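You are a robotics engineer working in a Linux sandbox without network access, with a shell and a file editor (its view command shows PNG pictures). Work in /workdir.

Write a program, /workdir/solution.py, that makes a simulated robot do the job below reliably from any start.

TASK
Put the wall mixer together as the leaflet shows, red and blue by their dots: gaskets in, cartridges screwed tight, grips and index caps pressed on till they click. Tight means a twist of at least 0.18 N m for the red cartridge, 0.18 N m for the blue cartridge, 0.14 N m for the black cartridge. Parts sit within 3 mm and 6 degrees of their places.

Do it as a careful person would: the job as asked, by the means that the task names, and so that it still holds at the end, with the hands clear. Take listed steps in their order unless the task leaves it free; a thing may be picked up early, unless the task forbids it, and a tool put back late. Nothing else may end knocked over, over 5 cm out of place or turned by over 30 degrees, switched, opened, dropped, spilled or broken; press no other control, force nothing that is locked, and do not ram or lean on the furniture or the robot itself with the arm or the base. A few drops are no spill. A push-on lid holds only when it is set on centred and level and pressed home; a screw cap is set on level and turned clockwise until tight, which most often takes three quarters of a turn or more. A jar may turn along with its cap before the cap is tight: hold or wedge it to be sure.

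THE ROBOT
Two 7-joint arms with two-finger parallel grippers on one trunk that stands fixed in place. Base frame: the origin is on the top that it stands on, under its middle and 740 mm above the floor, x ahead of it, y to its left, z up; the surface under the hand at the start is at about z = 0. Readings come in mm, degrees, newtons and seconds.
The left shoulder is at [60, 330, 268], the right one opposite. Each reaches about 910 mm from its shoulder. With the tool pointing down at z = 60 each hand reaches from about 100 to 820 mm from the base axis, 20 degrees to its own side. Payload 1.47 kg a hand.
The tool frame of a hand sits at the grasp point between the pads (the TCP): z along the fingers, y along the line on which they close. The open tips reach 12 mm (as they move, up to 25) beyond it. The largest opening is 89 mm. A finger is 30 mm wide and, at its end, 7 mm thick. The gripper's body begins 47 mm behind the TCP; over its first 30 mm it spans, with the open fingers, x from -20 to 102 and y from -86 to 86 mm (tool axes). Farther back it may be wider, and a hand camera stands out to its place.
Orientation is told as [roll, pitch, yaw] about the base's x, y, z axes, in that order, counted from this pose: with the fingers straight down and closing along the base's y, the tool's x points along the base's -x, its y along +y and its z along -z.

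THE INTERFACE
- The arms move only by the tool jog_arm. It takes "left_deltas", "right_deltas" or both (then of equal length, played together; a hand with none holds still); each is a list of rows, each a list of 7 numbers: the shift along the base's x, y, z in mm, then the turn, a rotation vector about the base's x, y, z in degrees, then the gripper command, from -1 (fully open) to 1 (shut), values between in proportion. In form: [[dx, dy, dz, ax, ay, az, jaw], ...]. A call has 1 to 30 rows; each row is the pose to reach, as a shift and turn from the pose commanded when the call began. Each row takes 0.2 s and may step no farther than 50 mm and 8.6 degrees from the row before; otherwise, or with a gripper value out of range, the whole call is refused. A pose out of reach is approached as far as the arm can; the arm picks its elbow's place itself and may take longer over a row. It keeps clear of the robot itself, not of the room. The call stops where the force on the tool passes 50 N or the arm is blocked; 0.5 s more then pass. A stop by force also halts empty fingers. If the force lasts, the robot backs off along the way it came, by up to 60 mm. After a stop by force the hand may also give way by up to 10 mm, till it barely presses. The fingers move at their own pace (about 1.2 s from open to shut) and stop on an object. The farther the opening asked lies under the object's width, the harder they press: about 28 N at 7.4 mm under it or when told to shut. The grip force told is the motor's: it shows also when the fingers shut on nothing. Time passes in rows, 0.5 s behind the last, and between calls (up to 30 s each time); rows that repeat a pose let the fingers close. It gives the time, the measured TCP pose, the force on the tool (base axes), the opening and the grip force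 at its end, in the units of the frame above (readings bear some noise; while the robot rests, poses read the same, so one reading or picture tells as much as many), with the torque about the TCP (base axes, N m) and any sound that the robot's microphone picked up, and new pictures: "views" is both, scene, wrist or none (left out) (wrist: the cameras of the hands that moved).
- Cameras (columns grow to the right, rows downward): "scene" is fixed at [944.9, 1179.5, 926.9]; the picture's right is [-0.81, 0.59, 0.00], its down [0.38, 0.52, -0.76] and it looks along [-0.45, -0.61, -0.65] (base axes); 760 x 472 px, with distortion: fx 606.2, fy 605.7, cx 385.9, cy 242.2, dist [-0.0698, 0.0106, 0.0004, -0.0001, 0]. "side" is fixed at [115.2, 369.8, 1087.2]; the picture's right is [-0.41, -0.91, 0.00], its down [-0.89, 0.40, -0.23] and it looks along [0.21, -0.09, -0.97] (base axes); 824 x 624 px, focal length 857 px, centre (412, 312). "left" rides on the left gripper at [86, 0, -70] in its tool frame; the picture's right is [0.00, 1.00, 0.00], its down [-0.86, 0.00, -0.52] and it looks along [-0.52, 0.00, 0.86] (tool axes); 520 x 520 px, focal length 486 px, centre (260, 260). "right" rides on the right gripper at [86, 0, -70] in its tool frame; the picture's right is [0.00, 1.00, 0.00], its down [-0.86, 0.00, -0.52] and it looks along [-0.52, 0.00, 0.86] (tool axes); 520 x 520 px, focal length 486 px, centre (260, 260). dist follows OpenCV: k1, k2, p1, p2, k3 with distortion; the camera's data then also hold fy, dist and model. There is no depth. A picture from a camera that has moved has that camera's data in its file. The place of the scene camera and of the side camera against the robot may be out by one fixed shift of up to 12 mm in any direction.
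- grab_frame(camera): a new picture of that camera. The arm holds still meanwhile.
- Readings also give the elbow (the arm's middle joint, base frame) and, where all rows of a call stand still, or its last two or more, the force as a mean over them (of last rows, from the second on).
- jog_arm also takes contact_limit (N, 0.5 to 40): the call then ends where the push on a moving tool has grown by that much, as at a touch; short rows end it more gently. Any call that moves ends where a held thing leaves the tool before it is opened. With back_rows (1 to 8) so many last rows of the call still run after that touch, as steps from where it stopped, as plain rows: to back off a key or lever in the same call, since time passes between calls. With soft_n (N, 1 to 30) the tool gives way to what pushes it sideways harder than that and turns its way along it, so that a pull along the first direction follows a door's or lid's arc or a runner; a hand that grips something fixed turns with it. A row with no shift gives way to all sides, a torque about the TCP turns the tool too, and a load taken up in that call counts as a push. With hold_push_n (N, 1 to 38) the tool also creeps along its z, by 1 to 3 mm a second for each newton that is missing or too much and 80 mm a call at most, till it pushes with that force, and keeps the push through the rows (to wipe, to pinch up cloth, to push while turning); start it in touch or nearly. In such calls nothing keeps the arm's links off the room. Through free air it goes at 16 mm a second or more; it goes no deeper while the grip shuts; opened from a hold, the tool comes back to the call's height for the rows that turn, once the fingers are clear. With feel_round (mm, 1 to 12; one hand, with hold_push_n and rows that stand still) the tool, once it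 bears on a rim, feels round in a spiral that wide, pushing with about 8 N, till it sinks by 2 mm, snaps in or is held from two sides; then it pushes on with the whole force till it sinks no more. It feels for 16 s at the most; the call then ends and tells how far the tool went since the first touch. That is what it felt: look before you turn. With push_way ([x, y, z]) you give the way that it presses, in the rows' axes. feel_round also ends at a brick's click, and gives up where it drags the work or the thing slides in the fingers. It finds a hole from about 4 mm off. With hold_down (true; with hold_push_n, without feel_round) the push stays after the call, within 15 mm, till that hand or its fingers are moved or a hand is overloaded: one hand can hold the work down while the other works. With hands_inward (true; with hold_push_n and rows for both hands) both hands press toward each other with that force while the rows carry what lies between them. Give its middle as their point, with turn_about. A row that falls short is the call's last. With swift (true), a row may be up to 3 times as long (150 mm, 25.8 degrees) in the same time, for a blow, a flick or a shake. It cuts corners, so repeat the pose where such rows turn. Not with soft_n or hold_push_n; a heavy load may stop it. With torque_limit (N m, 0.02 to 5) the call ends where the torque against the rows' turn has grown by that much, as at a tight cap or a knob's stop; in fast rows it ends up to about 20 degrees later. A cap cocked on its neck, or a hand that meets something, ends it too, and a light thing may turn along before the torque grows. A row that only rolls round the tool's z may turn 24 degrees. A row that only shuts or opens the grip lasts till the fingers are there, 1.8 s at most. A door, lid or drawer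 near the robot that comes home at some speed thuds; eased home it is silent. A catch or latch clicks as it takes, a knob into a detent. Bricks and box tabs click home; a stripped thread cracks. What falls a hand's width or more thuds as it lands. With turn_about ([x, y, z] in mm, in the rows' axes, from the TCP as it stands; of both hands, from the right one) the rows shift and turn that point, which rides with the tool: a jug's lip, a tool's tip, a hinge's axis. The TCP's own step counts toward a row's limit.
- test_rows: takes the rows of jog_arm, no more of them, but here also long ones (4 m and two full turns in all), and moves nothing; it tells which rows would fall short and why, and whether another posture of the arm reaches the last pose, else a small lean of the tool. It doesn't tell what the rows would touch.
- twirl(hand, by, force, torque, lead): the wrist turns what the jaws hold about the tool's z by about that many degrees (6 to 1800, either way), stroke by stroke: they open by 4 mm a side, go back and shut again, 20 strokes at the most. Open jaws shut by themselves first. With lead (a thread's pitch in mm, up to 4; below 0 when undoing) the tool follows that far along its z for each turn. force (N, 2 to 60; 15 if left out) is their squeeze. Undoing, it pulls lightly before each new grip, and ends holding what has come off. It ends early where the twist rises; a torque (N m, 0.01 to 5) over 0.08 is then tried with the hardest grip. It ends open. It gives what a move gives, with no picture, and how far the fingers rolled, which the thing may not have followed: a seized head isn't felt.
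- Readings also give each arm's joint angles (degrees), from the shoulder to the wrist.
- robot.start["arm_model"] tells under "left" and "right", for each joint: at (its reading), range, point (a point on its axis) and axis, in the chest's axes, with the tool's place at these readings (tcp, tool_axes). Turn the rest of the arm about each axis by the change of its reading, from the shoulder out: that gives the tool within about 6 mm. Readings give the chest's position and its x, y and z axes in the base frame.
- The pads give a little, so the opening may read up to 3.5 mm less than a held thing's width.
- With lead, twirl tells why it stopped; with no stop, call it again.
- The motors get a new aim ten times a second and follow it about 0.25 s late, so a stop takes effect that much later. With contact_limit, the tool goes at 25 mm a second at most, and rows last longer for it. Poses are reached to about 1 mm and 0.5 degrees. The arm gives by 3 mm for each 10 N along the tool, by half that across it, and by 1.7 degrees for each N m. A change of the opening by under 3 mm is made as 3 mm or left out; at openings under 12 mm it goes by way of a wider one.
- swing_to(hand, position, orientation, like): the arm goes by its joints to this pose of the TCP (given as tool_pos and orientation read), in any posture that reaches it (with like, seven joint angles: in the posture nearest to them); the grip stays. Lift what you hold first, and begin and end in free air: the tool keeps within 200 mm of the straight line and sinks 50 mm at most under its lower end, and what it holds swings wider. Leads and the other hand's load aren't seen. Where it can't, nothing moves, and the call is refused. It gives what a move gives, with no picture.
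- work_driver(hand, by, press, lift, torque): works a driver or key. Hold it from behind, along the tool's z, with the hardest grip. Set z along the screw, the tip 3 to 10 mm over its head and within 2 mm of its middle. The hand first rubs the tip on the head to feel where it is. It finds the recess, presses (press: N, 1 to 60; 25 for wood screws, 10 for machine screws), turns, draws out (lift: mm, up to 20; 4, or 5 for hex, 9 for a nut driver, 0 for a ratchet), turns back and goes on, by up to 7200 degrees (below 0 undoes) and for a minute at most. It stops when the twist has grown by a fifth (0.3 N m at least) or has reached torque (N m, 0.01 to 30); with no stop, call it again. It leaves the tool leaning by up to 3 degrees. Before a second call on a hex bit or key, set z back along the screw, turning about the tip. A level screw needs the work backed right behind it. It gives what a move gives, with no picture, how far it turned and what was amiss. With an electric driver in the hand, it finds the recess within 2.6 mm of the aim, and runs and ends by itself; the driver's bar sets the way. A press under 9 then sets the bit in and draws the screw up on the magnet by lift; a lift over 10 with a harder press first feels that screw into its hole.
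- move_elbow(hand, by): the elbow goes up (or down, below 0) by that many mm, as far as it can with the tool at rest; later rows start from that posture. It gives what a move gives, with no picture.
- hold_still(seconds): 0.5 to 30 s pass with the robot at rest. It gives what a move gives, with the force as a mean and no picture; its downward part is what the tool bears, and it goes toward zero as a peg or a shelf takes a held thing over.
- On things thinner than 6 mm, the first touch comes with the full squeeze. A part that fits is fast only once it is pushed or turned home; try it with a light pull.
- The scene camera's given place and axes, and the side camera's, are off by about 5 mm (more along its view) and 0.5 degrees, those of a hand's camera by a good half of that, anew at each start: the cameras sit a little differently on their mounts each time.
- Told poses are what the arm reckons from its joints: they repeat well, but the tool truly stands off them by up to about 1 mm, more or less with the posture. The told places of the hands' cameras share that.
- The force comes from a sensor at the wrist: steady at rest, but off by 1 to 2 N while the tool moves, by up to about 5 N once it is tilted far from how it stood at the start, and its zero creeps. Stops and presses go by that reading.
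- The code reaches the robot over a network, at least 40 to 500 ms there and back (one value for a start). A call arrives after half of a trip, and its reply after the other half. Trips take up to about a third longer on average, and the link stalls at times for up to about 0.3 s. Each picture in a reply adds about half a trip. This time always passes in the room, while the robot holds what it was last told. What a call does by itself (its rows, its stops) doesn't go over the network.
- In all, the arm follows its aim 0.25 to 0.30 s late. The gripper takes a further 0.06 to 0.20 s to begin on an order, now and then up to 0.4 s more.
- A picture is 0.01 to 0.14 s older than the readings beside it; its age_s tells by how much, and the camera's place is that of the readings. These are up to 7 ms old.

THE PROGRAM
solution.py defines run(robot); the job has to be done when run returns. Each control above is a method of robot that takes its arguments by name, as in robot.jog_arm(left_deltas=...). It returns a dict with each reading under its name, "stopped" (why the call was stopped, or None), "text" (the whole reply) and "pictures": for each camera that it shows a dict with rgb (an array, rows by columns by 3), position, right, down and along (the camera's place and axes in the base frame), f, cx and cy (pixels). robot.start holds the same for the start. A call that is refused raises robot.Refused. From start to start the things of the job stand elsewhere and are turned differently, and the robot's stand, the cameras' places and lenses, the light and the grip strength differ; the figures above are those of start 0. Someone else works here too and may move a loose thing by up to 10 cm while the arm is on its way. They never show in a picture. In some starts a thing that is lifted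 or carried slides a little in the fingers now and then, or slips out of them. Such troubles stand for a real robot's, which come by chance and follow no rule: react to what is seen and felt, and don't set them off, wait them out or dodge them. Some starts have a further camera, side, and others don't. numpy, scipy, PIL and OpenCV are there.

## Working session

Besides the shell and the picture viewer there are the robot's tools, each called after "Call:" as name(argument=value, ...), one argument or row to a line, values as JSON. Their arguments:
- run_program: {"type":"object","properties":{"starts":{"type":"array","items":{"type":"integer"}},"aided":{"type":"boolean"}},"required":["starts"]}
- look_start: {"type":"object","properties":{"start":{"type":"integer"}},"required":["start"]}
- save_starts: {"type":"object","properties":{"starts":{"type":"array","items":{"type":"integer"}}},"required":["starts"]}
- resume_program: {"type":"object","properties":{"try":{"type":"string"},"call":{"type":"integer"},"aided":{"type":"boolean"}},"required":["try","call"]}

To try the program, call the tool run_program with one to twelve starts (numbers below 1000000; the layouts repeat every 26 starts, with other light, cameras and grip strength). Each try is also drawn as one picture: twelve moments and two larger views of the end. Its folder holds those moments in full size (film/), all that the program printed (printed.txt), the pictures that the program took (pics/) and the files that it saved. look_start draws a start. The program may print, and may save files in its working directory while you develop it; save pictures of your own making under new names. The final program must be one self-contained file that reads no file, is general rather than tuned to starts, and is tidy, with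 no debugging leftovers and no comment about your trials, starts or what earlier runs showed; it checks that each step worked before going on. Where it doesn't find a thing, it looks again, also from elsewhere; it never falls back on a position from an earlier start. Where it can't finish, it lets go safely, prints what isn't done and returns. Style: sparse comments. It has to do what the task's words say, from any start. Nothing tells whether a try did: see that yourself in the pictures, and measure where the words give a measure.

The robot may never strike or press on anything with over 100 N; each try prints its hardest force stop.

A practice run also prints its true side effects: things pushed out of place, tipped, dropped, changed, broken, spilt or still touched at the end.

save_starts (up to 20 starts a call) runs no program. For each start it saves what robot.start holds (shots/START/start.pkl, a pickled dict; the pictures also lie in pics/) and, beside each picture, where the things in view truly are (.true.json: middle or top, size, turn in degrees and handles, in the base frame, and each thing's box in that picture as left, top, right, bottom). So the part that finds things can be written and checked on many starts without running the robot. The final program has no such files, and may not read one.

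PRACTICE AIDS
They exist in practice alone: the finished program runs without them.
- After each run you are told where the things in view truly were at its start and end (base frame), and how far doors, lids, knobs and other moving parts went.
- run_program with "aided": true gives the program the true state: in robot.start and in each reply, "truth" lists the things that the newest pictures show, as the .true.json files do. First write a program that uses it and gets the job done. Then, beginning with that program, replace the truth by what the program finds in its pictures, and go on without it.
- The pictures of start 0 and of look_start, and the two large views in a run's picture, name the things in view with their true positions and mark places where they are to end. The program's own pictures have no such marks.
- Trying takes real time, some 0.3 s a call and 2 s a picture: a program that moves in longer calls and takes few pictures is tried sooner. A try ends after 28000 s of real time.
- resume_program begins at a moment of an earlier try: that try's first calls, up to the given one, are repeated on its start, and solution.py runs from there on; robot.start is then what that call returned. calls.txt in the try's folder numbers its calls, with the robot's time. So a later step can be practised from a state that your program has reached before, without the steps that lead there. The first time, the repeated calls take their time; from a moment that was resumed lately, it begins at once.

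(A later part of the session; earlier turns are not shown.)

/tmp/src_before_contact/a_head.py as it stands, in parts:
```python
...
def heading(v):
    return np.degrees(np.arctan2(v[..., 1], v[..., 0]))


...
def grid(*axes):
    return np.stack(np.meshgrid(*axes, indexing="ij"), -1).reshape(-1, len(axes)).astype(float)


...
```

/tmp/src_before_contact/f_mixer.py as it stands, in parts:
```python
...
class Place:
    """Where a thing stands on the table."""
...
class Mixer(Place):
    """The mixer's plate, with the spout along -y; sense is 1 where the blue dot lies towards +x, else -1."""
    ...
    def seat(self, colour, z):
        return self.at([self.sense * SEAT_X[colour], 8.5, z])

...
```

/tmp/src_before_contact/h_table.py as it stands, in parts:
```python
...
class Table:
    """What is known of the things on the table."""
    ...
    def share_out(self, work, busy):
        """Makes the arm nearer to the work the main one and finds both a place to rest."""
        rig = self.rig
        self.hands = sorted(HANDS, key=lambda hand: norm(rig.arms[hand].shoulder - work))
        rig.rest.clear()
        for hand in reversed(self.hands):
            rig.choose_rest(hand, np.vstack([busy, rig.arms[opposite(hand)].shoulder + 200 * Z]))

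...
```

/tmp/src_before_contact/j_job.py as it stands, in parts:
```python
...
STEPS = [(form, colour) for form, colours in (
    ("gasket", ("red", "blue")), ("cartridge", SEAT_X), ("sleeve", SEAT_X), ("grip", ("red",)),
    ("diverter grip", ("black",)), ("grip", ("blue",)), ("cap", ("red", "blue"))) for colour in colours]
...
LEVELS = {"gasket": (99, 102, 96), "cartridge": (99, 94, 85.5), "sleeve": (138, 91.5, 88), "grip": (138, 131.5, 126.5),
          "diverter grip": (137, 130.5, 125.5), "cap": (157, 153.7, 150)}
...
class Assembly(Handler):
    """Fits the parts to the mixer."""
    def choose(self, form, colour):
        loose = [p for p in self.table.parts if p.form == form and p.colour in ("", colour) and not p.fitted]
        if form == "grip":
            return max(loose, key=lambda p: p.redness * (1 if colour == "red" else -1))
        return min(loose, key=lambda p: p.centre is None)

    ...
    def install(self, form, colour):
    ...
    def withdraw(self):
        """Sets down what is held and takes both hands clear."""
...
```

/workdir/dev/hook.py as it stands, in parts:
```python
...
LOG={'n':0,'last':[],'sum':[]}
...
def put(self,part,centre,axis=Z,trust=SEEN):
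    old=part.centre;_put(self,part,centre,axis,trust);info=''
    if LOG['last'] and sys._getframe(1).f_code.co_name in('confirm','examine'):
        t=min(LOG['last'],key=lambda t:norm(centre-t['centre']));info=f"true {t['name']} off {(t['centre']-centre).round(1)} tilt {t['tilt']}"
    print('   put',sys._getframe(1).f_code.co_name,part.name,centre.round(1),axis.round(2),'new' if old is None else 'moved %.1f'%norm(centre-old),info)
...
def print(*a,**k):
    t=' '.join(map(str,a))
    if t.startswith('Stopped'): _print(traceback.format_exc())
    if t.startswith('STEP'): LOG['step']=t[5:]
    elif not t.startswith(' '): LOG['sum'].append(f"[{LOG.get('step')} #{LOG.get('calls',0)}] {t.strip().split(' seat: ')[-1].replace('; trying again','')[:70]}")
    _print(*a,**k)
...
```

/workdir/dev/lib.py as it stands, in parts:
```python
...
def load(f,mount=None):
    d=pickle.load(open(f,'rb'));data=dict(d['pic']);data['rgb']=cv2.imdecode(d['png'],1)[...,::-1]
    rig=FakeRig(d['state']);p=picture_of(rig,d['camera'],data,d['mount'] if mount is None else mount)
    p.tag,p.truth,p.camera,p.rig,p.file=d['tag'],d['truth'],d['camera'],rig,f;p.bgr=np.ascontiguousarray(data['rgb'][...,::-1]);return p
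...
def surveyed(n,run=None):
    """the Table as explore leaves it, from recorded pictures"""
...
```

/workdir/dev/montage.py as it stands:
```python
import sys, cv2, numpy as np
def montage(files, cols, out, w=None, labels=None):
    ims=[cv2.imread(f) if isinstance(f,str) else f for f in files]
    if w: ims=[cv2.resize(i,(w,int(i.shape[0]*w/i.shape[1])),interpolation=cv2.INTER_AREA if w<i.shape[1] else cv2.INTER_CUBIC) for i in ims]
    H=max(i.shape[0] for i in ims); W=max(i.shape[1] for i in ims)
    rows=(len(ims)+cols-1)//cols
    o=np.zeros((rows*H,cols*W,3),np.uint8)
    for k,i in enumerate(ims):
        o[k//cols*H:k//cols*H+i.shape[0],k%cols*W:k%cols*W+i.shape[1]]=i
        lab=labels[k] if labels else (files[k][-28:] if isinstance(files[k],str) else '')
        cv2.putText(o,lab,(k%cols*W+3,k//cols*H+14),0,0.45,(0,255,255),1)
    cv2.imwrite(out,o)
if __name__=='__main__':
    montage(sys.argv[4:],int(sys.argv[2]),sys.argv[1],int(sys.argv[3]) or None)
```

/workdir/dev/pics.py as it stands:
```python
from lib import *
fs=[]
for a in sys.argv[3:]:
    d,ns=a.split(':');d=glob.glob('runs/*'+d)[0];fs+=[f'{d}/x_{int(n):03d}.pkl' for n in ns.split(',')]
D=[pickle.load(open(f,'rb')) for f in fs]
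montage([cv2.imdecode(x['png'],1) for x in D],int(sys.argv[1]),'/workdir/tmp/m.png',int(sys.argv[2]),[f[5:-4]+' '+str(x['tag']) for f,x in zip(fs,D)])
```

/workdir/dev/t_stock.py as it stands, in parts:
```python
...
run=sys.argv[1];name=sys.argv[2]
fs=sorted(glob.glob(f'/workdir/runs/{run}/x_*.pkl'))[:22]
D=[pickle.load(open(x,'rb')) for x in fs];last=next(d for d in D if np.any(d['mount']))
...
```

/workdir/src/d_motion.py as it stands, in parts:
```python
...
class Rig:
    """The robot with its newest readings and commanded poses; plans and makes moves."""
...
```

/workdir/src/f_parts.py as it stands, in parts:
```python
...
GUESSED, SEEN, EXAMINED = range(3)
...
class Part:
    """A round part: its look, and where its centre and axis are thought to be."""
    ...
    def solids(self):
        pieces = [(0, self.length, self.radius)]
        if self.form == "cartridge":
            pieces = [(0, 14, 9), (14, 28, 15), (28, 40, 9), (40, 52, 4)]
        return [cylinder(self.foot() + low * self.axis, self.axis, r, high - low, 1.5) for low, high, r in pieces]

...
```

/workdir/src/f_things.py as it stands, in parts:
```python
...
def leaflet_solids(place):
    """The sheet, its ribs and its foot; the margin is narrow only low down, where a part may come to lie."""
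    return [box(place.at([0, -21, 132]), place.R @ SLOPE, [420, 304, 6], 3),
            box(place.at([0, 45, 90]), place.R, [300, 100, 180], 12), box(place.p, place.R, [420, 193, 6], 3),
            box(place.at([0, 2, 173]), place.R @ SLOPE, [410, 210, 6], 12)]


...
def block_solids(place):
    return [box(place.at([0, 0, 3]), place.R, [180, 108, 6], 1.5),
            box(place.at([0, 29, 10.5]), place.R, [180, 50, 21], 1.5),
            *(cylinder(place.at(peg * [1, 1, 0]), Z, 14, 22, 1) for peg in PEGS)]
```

```bash
cd /workdir && for f in e30 e31 e33; do echo "--- $f"; cat dev/$f.py; done; cat build
```

```text
--- e30
from lib import *
fs=sorted(glob.glob('/workdir/runs/049_start2635/x_*.pkl'))[-4:]
part=Part('cap','red');c=np.array([-25,-92.6,5.3]);ims=[]
for f in fs:
    p=load(f).without((),True)
    print(part.bore_evidence([p],c,Z),part.bore_evidence([p],c,-Z),p.scale(c))
    q=np.int32(p.project(c));ims.append(cv2.resize(cv2.copyMakeBorder(p.bgr,60,60,60,60,0)[q[1]:q[1]+120,q[0]:q[0]+120],None,fx=3,fy=3,interpolation=cv2.INTER_CUBIC))
montage(ims,4,'/workdir/tmp/m.png',360)
--- e31
from lib import *
T=surveyed(0);rig=T.rig
for h in HANDS: goto(rig,h,rig.rest[h].q)
h='left';s=np.array([169.,-28,-28,165,153,-35,-136]);g=np.array([71.,4,2,141,11,29,-56]);goto(rig,h,s,45)
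rig.load[h]=beads([0,0,18],[0,0,26],22.5,3)
def parts(q):
    centres,radii,link=rig.arms[h].balls(q[None],rig.shape(h));shape=rig.shape(h)
    outer=np.r_[np.zeros(np.sum(link < 7), bool), shape[:, 2] > -120];m=link>=3
    N,o=rig.space.fence
    r=[(rig.space.distance(centres[:,m])-radii[m]).min(),((o-centres[:,m]@N.T).min(-1)-radii[m]).min()]
    for near, far, slack in ((link >= 6, link <= 3, 28), (link == 7, link == 4, 12), (link == 5, link <= 2, 8),(outer, link == 5, 8)):
        r.append(ball_gap(centres[:, near], radii[near], centres[:, far], radii[far])[0] - slack)
    return np.round(r)
for q in [s]+rig.above(h,s)+[np.r_[j1, j2, 0, j4, q[4:]] for j1 in (s[0], g[0]) for j2, j4 in ((-45, 135), (-20, 95)) for q in (s, g)]:
    print(q.round(),parts(q),rig.passable(h,s,q,()),rig.passable(h,q,g,()))
print(rig.route(h,g,()))
--- e33
from lib import *
fs=sorted(glob.glob('/workdir/runs/051_start2609/x_*.pkl'));m=Mixer(*pickle.load(open(fs[12],'rb'))['mixer'])
t=time.time();mount,m,marks=calibrate([load(f) for f in fs[10:]],m,50);print(mount,marks,time.time()-t)
rig=Rig(Fake(9));T=Table(rig,[Part(form, colour if form in ("cartridge", "diverter grip", "cap") else "") for form, colour in STEPS]);T.mixer=m;S=rig.space.solids;S['mixer']=m.solids()
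pics=[load(x,mount) for x in fs[2:10]];S['leaflet']=leaflet_solids(find_leaflet(T.cleared(pics),m));T.take_stock(pics);print(time.time()-t,[p.centre is not None for p in T.parts])
import resource;print(resource.getrusage(0).ru_maxrss/1024,'MB')
#!/bin/bash
cd /workdir; cat src/*.py "$@" > solution.py; python3 -m py_compile solution.py && wc -l solution.py
```

```bash
cd /workdir && ls -t dev/*.py | head -20; grep -l "def run(robot)" dev/*.py; for f in t_nudge t_probe; do echo "--- $f"; cat dev/$f.py; done
```

```text
dev/t_leaf2.py
dev/t_kin.py
dev/lib.py
dev/t_leaf3.py
dev/t_leaf.py
dev/t_roll.py
dev/t_contact2.py
dev/t_contact.py
dev/e40.py
dev/hook.py
dev/e33.py
dev/e32.py
dev/e31.py
dev/t_bore1.py
dev/t_bore0.py
dev/e30.py
dev/t_fence2.py
dev/t_fence.py
dev/t_brown3.py
dev/t_brown2.py
dev/e1.py
dev/e10.py
dev/e11.py
dev/e12.py
dev/e13.py
dev/e14.py
dev/e15.py
dev/e16.py
dev/e17.py
dev/e18.py
dev/e19.py
dev/e2.py
dev/e20.py
dev/e21.py
dev/e22.py
dev/e23.py
dev/e3.py
dev/e4.py
dev/e40.py
dev/e5.py
dev/e6.py
dev/e7.py
dev/e8.py
dev/e9.py
dev/hook.py
--- t_nudge
from lib import *
n=int(sys.argv[1]);xy=np.array(eval(sys.argv[2]))
T=surveyed(n);A=Assembly(T);rig=T.rig
part=min((p for p in T.parts if p.centre is not None),key=lambda p:norm(p.centre[:2]-xy));centre=part.centre
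for p in T.parts:
    if p.form=='cartridge': T.put(p,T.mixer.seat(p.colour,112));p.fitted=p.colour
for NUDGE in (20,28,35):
  for way in ring(18):
    stance = next(A.nudges(part, way * (NUDGE + 12)), None)
    if stance:
        d=rig.space.distance(centre + way * [[NUDGE / 2], [NUDGE]], [part, "guards"]).min()
        T.put(part, centre + way * NUDGE, part.axis);t=time.time()
        pl=next(A.plans(part),None)
        print(NUDGE,heading(way).round(),stance.hand,'%.0f'%stance.cost,heading(stance.R[:,1]).round()-90,np.degrees(np.arcsin(stance.R[2,0])).round(),'room %.0f'%d,pl and describe(part,pl),'%.1f'%(time.time()-t))
        T.put(part, centre, part.axis)
--- t_probe
from lib import *
D=[d for d in pickle.load(open('/workdir/runs/030_start1/probe.pkl','rb')) if d[0]=='other']
out=[]
for name,op,p,R,why in D:
    b=hand_balls(op);c=b[:,:3]@R.T+p
    g=norm(c-[13.4,0,64])-b[:,3];k=g.argmin()
    ax=norm(c[:,:2])-b[:,3]
    out.append((g.min(),k,c[k,2],ax.min(),ax.argmin(),c[ax.argmin(),2],op,why[:9]))
for o in sorted(out): print(np.round(o[:7],0),o[7])
```

```bash
cd /workdir && cat dev/e23.py; echo ----; cat dev/e22.py; ./py - <<'E'
import pickle
d=pickle.load(open('/workdir/runs/056_start2661/x_contact.pkl','rb'));print(d['state'].keys())
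E
```

```text
def run(robot):
    part=Part("gasket");rig=Rig(robot);rig.now['pictures']=robot.grab_frame(camera='left')['pictures'];T=Table(rig,[part]);LOG['table']=T;LOG['step']='gasket blue 0';h='right';T.hands=[h,'left']
    T.mixer=T.mixer_for[h]=Mixer(291.713,-349.7125,-89.95);rig.space.solids['mixer']=T.mixer.solids()
    T.eyes.mount[h]=np.array([-2.144,1.161,3.218,-0.158,0.023,-0.0255]);rig.space.solids['leaflet']=leaflet_solids(Place(570,-426,-84));rig.space.floor=60
    A=Assembly(T);A.hand=h;R0=rig.aim[h][1];col='blue'
    A.centre_gasket(part,col)
    for off in ([1.2,0,0],[-1.6,0,0],[0,2,0],[2.2,0,0],[-2,-2,0],[0,-1.4,0],[3,0,0],[1.3,1.3,0],[-5,2,0]):
        print('STEP gasket blue',''.join(map(str,off)))
        try:
            rig.jaws(h,46);c=A.seat(col,0);rig.jog(h,c+170*Z,R0);rig.jog(h,c+(96.6+tip(31.6))*Z,step=3,contact_limit=4)
            A.pinch_lightly(31.6);rig.jog(h,c+128*Z,step=2);rig.jog(h,c+128*Z+off);rig.jog(h,c+124.5*Z+off,step=.7,contact_limit=3);rig.jaws(h,46)
            A.centre_gasket(part,col)
        except Failed as e: print(e);break
----


def run(robot):
    parts=[Part("gasket")];rig=Rig(robot);T=Table(rig,parts);LOG['table']=T;rng=np.random.default_rng(1)
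    truth=robot.start['truth'];G=[t for t in truth if 'gasket' in t['name']][0];g=np.array(G['centre'])
    h=min(HANDS,key=lambda h:norm(rig.arms[h].shoulder-g));o=opposite(h)
    for k in HANDS: rig.jog(k,at_height(rig.aim[k][0],420))
    rig.space.floor=280;rig.choose_rest(o,np.array([g+300*Z,[400,0,300]]));rig.park(o);rig.space.floor=60
    others=np.array([t['centre'] for t in truth]);c=g*[1,1,0]+grid(np.arange(-200,201,20),np.arange(-200,201,20),[0])
    sh=rig.arms[h].shoulder;c=c[(np.abs(norm((c-sh)[:,:2])-430)<90)&(c[:,0]>220)&(c[:,1]>g[1])];spot=c[norm(c[:,None]-others).min(1).clip(0,130).argmax()]
    R=pointing(G['yaw']-90+np.arange(12)*180);s=rig.go_first(sorted(rig.postures(h,np.tile(g+110*Z,(12,1)),R,np.zeros(12),rig.shape(h)),key=lambda s:s.cost+abs(s.q[6])));R0=s.R
    def F():
        f=[rig.squeeze(h)]
        for _ in range(2): rig.call('hold_still',seconds=0.5);f.append(rig.squeeze(h))
        return np.mean(f)
    Q=OPEN/255
    def pinch(mode):
        seq=[]
        if mode=='C': rig.jaws(h,29.5);seq.append(rig.squeeze(h));rig.jaws(h,36)
        w=91*Q
        for _ in range(8):
            rig.jaws(h,w);seq.append(rig.squeeze(h))
            if seq[-1]>(0.35 if mode=='A' else 1.7): break
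            rig.jaws(h,36);w-=Q
        if seq[-1]>1.7: rig.jaws(h,36);w+=Q;rig.jaws(h,w)
        return seq,round(w/Q),F()
    def where():
        ts=[t for t in robot.grab_frame(camera=h)['truth'] if 'gasket' in t['name']]
        return min(ts,key=lambda t:norm(t['centre']-rig.pose(h)[0]))
    rig.jaws(h,42);rig.jog(h,g+20.5*Z,step=10);pinch('B');rig.jog(h,g+70*Z,step=5);rig.jog(h,spot+90*Z,step=15);rig.jog(h,spot+35*Z,step=8);rig.jog(h,spot+15*Z,step=.7,contact_limit=3);z0=rig.aim[h][0][2];rig.jaws(h,44);rig.jog(h,spot+50*Z)
    t=where()
    g=np.array(t['centre'])
    def show(tag):
        t=where();p,R=rig.pose(h);_print(tag,rig.width(h),rig.squeeze(h),rig.now[h+'_ft_force'][2],((t['centre']-p)@R).round(),t['centre'][2],t['tilt'],t['size'])
    rig.jog(h,at_height(g,z0),step=3)
    for w in (31.3,30,28,25,20):
        rig.jaws(h,w);show(f'table {w}');rig.jaws(h,40)
    show('open')
    g=np.array([t for t in truth if 'gasket' in t['name']][1]['centre']);rig.jog(h,at_height(spot,90));rig.jog(h,at_height(g,90))
    p=g+(tip(31.6)-9)*Z;rig.jog(h,p,step=6,contact_limit=5);rig.jaws(h,29);show('peg')
    for k in range(1,6):
        try: rig.jog(h,p+2*k*Z)
        except Slipped: _print('slipped')
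        show(f'peg up {2*k}')
LOG={}
_print=print
dict_keys(['stopped', 'text', 'time_s', 'left_tool_pos', 'left_orientation', 'left_ft_force', 'left_torque', 'left_grip_width', 'left_gripper_force', 'left_joint angles', 'left_elbow', 'right_tool_pos', 'right_orientation', 'right_ft_force', 'right_torque', 'right_grip_width', 'right_gripper_force', 'right_joint angles', 'right_elbow', "right joints allow a turn about the tool's z of", 'the right forearm leant on something, up to 4 N', 'chest position', 'chest axes', 'truth', 'arm_model'])
```

```bash
cd /workdir && cat > dev/mkresume.py <<'E'
"""mkresume RUN FIRST_STEP LAST_STEP [x,y,z of the current part]"""
from lib import *
import base64
run,k,last=sys.argv[1],int(sys.argv[2]),int(sys.argv[3]);n=int(run.split('start')[1])
T=surveyed(n,run);S=T.rig.space
D=[pickle.load(open(x,'rb')) for x in sorted(glob.glob(f'/workdir/runs/{run}/x_*.pkl'))]
mount={d['camera']:d['mount'] for d in D if np.any(d['mount'])}
blob=base64.b64encode(pickle.dumps(((*T.mixer.p[:2],T.mixer.yaw),mount,S.solids['leaflet'][2],(*T.block.p[:2],T.block.yaw),T.bare,S.fence,[(p.centre,p.axis,p.redness) for p in T.parts]))).decode()
open('/workdir/dev/resume.py','w').write(f'''
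def run(robot):
    import base64,pickle
    m,mount,leaf,block,bare,fence,ps=pickle.loads(base64.b64decode("{blob}"))
    parts=[Part(form, colour if form in ("cartridge", "diverter grip", "cap") else "") for form, colour in STEPS]
    rig=Rig(robot);rig.now['pictures']=robot.grab_frame(camera='left')['pictures'];T=Table(rig,parts);LOG['table']=T;S=rig.space.solids
    T.mixer=Mixer(*m);T.block=Place(*block);T.bare=bare;rig.space.fence=fence
    for h in mount: T.mixer_for[h]=T.mixer;T.eyes.mount[h]=mount[h]
    S.update(mixer=T.mixer.solids(),block=block_solids(T.block),leaflet=leaflet_solids(Place(*leaf[0][:2],heading(leaf[1][:,0]))))
    for p,(c,a,r) in zip(parts,ps):
        if c is not None: T.put(p,c,a);p.redness=r
    T.share_out(T.mixer.p, T.mixer.at(grid([-450, -225, 0, 225, 450], [-200, 100], [350])));A=Assembly(T)
    for f,c in STEPS[:{k}]:
        p=A.choose(f,c);p.fitted=c;T.put(p,T.mixer.seat(c,LEVELS[f][2]+p.length/2))
    at={sys.argv[4] if len(sys.argv)>4 else None}
    if at: T.put(A.choose(*STEPS[{k}]),np.array(at,float),Z,GUESSED)
    for step in STEPS[{k}:{last}+1]: A.install(*step)
    A.withdraw()
''')
E
./py dev/mkresume.py 057_start2652 2 2 "[620,220,25]" && ./build dev/resume.py dev/hook.py
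```

```text
2052 solution.py
```

Call:
resume_program(
  try="057_start2652",
  call=131,
  aided=true,
)

```text
start 2652: the program ran to its end; ended at 502 s after 78 calls; force stops 0; side effects: none; picture: runs/058_start2652/film.png
truly, at the start (base frame, mm): fibre gasket middle [406.0, 497.0, 20.0], turned -139.0 degrees; chrome sleeve middle [261.0, 297.0, 16.0], turned -178.0 degrees; fibre gasket middle [353.0, 452.0, 20.0], turned -139.0 degrees; chrome sleeve middle [233.0, -25.0, 16.0], turned -16.0 degrees; chrome sleeve middle [109.0, 13.0, 16.0], turned 147.0 degrees; red cartridge middle [511.0, 384.0, 13.0], turned -83.0 degrees; red banded grip middle [54.0, 178.0, 15.0], turned -73.0 degrees; red index cap middle [598.0, 659.0, 5.0], turned -50.0 degrees; blue cartridge middle [712.0, 387.0, 13.0], turned 91.0 degrees; blue banded grip middle [272.0, 60.0, 15.0], turned -170.0 degrees; blue index cap middle [664.0, 550.0, 5.0], turned -54.0 degrees; black cartridge middle [415.0, 433.0, 32.0], turned -105.0 degrees; black diverter grip middle [204.0, 100.0, 14.0], turned 55.0 degrees; wall mixer leaflet middle [520.0, 14.0, 133.0], turned -129.0 degrees; cartridge block middle [397.0, 455.0, 11.0], turned -139.0 degrees
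truly, at the end (base frame, mm): fibre gasket middle [334.0, 192.0, 98.0], turned -148.0 degrees; chrome sleeve middle [261.0, 297.0, 16.0], turned -178.0 degrees; fibre gasket middle [444.0, 302.0, 98.0], turned -163.0 degrees; chrome sleeve middle [233.0, -25.0, 16.0], turned -16.0 degrees; chrome sleeve middle [109.0, 13.0, 16.0], turned 147.0 degrees; red cartridge middle [444.0, 303.0, 112.0], turned -1.0 degrees; red banded grip middle [54.0, 178.0, 15.0], turned -73.0 degrees; red index cap middle [598.0, 659.0, 5.0], turned -50.0 degrees; blue cartridge middle [712.0, 387.0, 13.0], turned 91.0 degrees; blue banded grip middle [272.0, 60.0, 15.0], turned -170.0 degrees; blue index cap middle [664.0, 550.0, 5.0], turned -54.0 degrees; black cartridge middle [415.0, 433.0, 32.0], turned -105.0 degrees; black diverter grip middle [204.0, 100.0, 14.0], turned 55.0 degrees
                                                                                                                                                                                                                                                                                                                                                                                                                                                                                                                                                                                                                                                                                                                                                                                                                                                                                                                                                                                                                                                                                                                                                                                                                                                                                                                                                                                                                                                                                                                                                                     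                                                                                                                                                                                                                                                                                                                                                                                                                                                                                                                                                                                                                                                                                                                                                                                                                                                                                                                                                         
SUMMARY t=502 cpu=22 [cartridge red 0 #15] unconfirmed red cartridge
```

```bash
cd /workdir && dev/show 058_start2652 'STEP cartridge red 0' 'STEP cartridge red 3' 200 | head -70; ls runs/058_start2652/*.pkl | wc -l; ./py dev/pics.py 6 330 058_start2652:0,1,2,3,4,5,6,7,8,9,10,11
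```

```text
STEP cartridge red 0
#2 254 swing l [584.9,250.3,177.2] [0,0,-40] q [8,14,0,108,0,58,149]  dq 0 F [0.6,0.5,0.6] w 44.1 0.0  
#4 261 swing l [626.4,258.2,120.0] [0,31,80] q [-13,32,12,95,26,64,-116]  dq 3 F [-0.9,-0.5,0.8] w 44.1 0.1  
#6 265 swing l [630.3,238.3,208.6] [0,-15,-160] q [7,34,-1,71,7,88,25]  dq 3 F [-0.3,0.1,1.0] w 44.1 0.0  
#7 266 swing l [658.5,234.1,118.4] [0,-15,-160] q [5,45,2,68,5,80,26]  dq 0 F [-0.4,0.0,0.6] w 44.1 0.0  
EXAMINE red cartridge [620. 220.  25.] 0.47 [628.9 214.4  12.7] [ 0.97 -0.13 -0.19]
put examine red cartridge [629.  214.6  13.6] [ 0.97 -0.13 -0.2 ] moved 15.5 true red cartridge off [ 1.   0.4 -0.6] tilt 101
put nudge red cartridge [607.5 232.6  13.6] [ 0.97 -0.13 -0.2 ] moved 28.0 
put nudge red cartridge [629.  214.6  13.6] [ 0.97 -0.13 -0.2 ] moved 28.0 
put nudge red cartridge [586.1 250.6  13.6] [ 0.97 -0.13 -0.2 ] moved 56.0 
put nudge red cartridge [629.  214.6  13.6] [ 0.97 -0.13 -0.2 ] moved 56.0 
put nudge red cartridge [602.7 224.2  13.6] [ 0.97 -0.13 -0.2 ] moved 28.0 
put nudge red cartridge [629.  214.6  13.6] [ 0.97 -0.13 -0.2 ] moved 28.0 
put nudge red cartridge [643.  190.4  13.6] [ 0.97 -0.13 -0.2 ] moved 28.0 
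put nudge red cartridge [629.  214.6  13.6] [ 0.97 -0.13 -0.2 ] moved 28.0 
put nudge red cartridge [650.4 196.6  13.6] [ 0.97 -0.13 -0.2 ] moved 28.0 
put nudge red cartridge [629.  214.6  13.6] [ 0.97 -0.13 -0.2 ] moved 28.0 
#9 275 j l [658.6,234.0,118.8] [0,-15,-160] F [-0.3,0.1,1.1] w 0.0 22.8  
#10 277 swing l [580.2,282.0,172.0] [0,-30,-70] q [0,9,-5,120,40,50,79]  dq 3 F [-0.5,-0.9,0.7] w 0.0 22.5  
#11 278 swing l [581.7,281.4,82.6] [0,-30,-70] q [-3,19,0,122,48,40,69]  dq 0 F [-0.1,-0.3,1.1] w 0.0 22.4  
put nudge red cartridge [650.4 196.6  13.6] [ 0.97 -0.13 -0.2 ] moved 28.0 
#12 282 j l [592.3,253.3,30.5] [0,-30,-70] F [-0.7,-0.6,1.2] w 0.0 22.0 c5 
#13 285 j l [622.7,228.1,30.9] [0,-30,-70] F [-0.8,-0.8,0.9] w 0.0 22.7 c6 
#14 287 j l [592.0,253.2,30.4] [0,-30,-70] F [-0.6,-1.0,1.0] w 0.0 22.0  
#15 289 j l [581.1,281.7,82.7] [0,-30,-70] F [-0.8,-0.5,0.7] w 0.0 22.6  
unconfirmed red cartridge
STEP cartridge red 1
#16 291 swing l [627.4,237.4,165.7] [0,0,-60] q [10,23,-1,97,0,60,129]  dq 1 F [0.3,-0.3,0.5] w 0.0 22.7  
#18 297 swing l [657.4,235.3,107.6] [0,31,80] q [-9,38,11,87,27,64,-114]  dq 1 F [-0.8,-0.2,1.1] w 0.0 22.9  
#20 301 swing l [689.5,210.9,106.7] [0,-15,-160] q [8,56,0,50,7,87,27]  dq 2 F [-0.3,0.3,0.5] w 0.0 22.7  
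EXAMINE red cartridge [650. 197.  14.] 0.49 [651.1 202.6  13. ] [ 0.91  0.37 -0.17]
put examine red cartridge [651.1 202.7  13.6] [ 0.91  0.37 -0.18] moved 6.1 true red cartridge off [ 0.9  0.3 -0.6] tilt 100
#22 308 swing l [576.2,400.7,378.2] [0,0,127] q [-10,10,2,80,0,90,-61]  dq 2 F [-0.2,-0.3,0.6] w 0.0 22.7  
#23 310 swing l [657.6,230.0,99.9] [-15,18,20] q [-24,48,38,79,-6,69,-149]  dq 0 F [-0.5,0.0,0.6] w 0.0 22.8  
#24 312 j l [657.8,231.3,100.5] [-15,18,20] F [-0.6,-0.2,1.0] w 44.1 0.1  
put confirm red cartridge [650.7 202.9  13.6] [ 0.91  0.37 -0.18] moved 0.5 true red cartridge off [ 1.3  0.1 -0.6] tilt 100
PLAN left lay pitch,bank [ 18. -15.] tilt 7.5 held [-11.3  -0.   20.9] spare 14 cost 178 red 0 cpu 0.7
#26 314 j l [652.4,222.5,77.7] [-15,18,20] F [-0.4,-0.2,0.6] w 44.1 0.2 c6 
#27 317 j l [644.8,207.0,35.7] [-15,18,20] F [-0.3,-0.2,1.1] w 44.1 0.1 c5 
#28 319 j l [644.5,206.9,36.6] [-15,18,20] F [-0.4,-0.1,1.3] w 29.6 27.7  
#29 320 j l [645.0,206.4,52.1] [-15,18,20] F [-1.1,-0.3,0.1] w 29.6 27.4 c15 
#30 323 j l [652.9,222.1,93.2] [-15,18,20] F [-0.6,-0.4,0.0] w 29.6 27.6 c15 
put easier_after red cartridge [573.6 401.2  13.6] [-0.85  0.49 -0.2 ] moved 212.7 
#31 330 j l [594.7,364.6,87.2] [-1,12,127] F [-0.4,0.0,0.1] w 29.6 27.6  
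#32 332 j l [580.5,396.7,87.6] [0,8,150] F [0.1,-0.3,-0.1] w 29.6 28.1  
#33 334 j l [581.0,396.8,45.3] [0,8,150] F [-0.1,0.0,-0.2] w 29.6 28.2 c5 
#34 337 j l [580.9,397.2,38.4] [0,8,150] F [0.5,0.2,0.6] w 29.6 28.0 c3 ['stopped in row 11 (left hand): the force on the tool changed by as much as was asked']
put let_go red cartridge [573.7 401.4  15.7] [-0.86  0.5  -0.  ] moved 2.2 
#35 338 j l [580.8,397.2,38.3] [0,8,150] F [0.4,0.3,0.3] w 43.7 0.1  
put set_down red cartridge [573.7 401.4  13.6] [-0.85  0.49 -0.2 ] moved 2.1 
#36 342 j l [574.0,401.0,98.0] [0,8,150] F [-0.3,-0.1,0.5] w 43.7 0.0 c15 
STEP cartridge red 2
#37 346 swing l [561.7,411.7,114.5] [0,0,-40] q [-6,15,-4,117,2,47,129]  dq 4 F [-0.4,0.1,0.7] w 43.7 0.0  
#39 352 swing l [570.8,386.4,114.5] [0,0,80] q [-9,16,3,116,-1,48,-106]  dq 3 F [0.1,0.4,0.2] w 43.7 0.2  
#41 355 swing l [587.9,407.2,115.0] [0,0,-160] q [-6,20,-2,111,1,49,11]  dq 2 F [-0.1,-0.1,0.7] w 43.7 0.0  
EXAMINE red cartridge [574. 401.  14.] 0.54 [568.9 399.5  12.7] [-0.84  0.51 -0.18]
put examine red cartridge [569.1 399.7  13.6] [-0.84  0.5  -0.21] moved 5.0 true red cartridge off [ 0.9  0.3 -0.6] tilt 100
#43 362 swing l [529.3,423.2,88.8] [0,-35,-31] q [-13,8,-2,139,74,26,68]  dq 0 F [0.1,-0.5,0.5] w 43.7 0.1  
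#44 363 j l [529.6,422.9,88.8] [0,-35,-31] F [0.0,-0.4,0.7] w 43.7 0.1  
PLAN left stand pitch,bank [-35.   0.] tilt 67.5 held [ 5.   0.  18.1] spare 14 cost 94 red 0 cpu 0.7
#46 365 j l [541.9,415.8,68.2] [0,-35,-31] F [0.1,-0.2,0.6] w 43.7 0.1 c6 
#47 368 j l [563.8,402.1,31.2] [0,-35,-31] F [0.0,-0.5,0.8] w 43.7 0.0 c5 
#48 369 j l [563.7,402.2,31.3] [0,-35,-31] F [0.2,-0.3,1.1] w 30.0 28.3  
#49 371 j l [563.6,402.8,47.0] [0,-35,-31] F [-0.6,-0.7,-0.4] w 30.0 27.7 c15 
#50 373 j l [542.0,415.8,83.7] [0,-35,-31] F [-0.2,-0.4,-0.2] w 30.0 28.5 c15 
put easier_after red cartridge [383.4 635.1  26. ] [0. 0. 1.] moved 300.1 
#51 379 j l [399.7,625.3,78.2] [0,68,-30] F [-0.1,0.6,-1.3] w 30.0 28.2  
#52 382 j l [399.3,625.5,36.1] [0,68,-30] F [-0.2,1.0,-0.9] w 30.0 28.0 c5 
#53 384 j l [399.6,625.5,27.9] [0,68,-30] F [-0.6,1.0,0.0] w 30.0 28.2 c3 ['stopped in row 11 (left hand): the force on the tool changed by as much as was asked']
put let_go red cartridge [383.5 634.8  25.9] [ 0. -0.  1.] moved 0.3 
12
```

View /workdir/tmp/m.png

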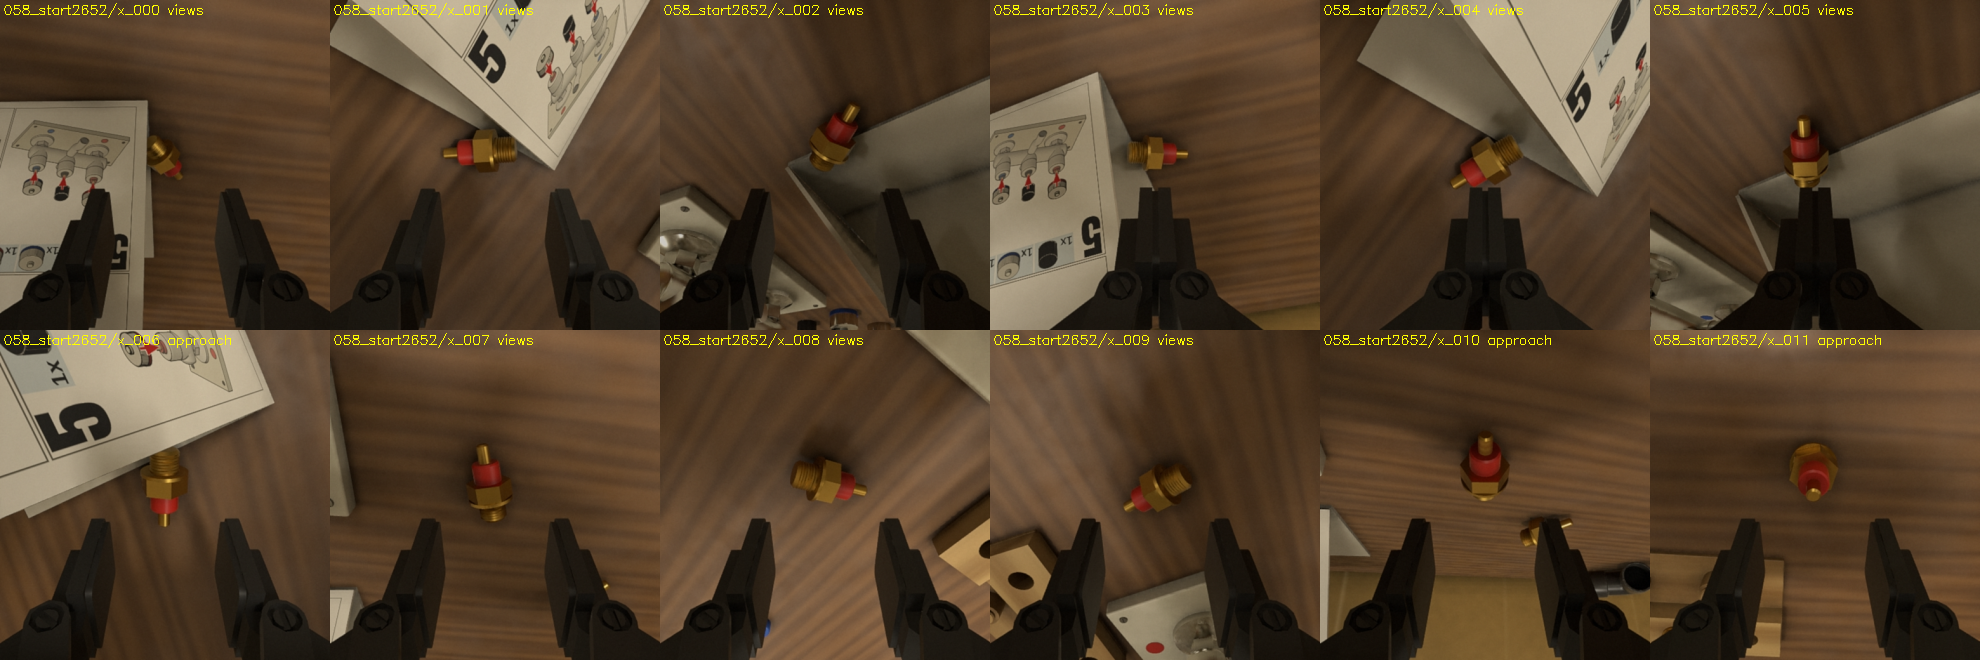

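```bash
cd /workdir && (./py dev/t_kin.py drop 71 60 > tmp/k_drop.txt 2>&1 &  ./py dev/t_kin.py move 72 90 > tmp/k_move.txt 2>&1; wait); cut -c1-220 tmp/k_drop.txt tmp/k_move.txt; ./build dev/hook.py
```

```text
36 L 15 gasket [347. 338.   2.] [-35. -85.   2.] [0. 0. 1.] ok ['look3', 'nudge', 'look3', 'nudge', 'look3', 'nudge', 'look3', 'rstand', 'lfit'] 23s
drop ok 60 bad 0 []
27 L 9 red cartridge [ 424. -221.   14.] [-129.  133.   14.] [-0.9 -0.4 -0.1] ok ['look3', 'rlay', 'look3', 'rlay', 'look3', 'rlay', 'look3', 'rstand', 'rfit'] 41s
move ok 88 bad 0 []
2034 solution.py
```

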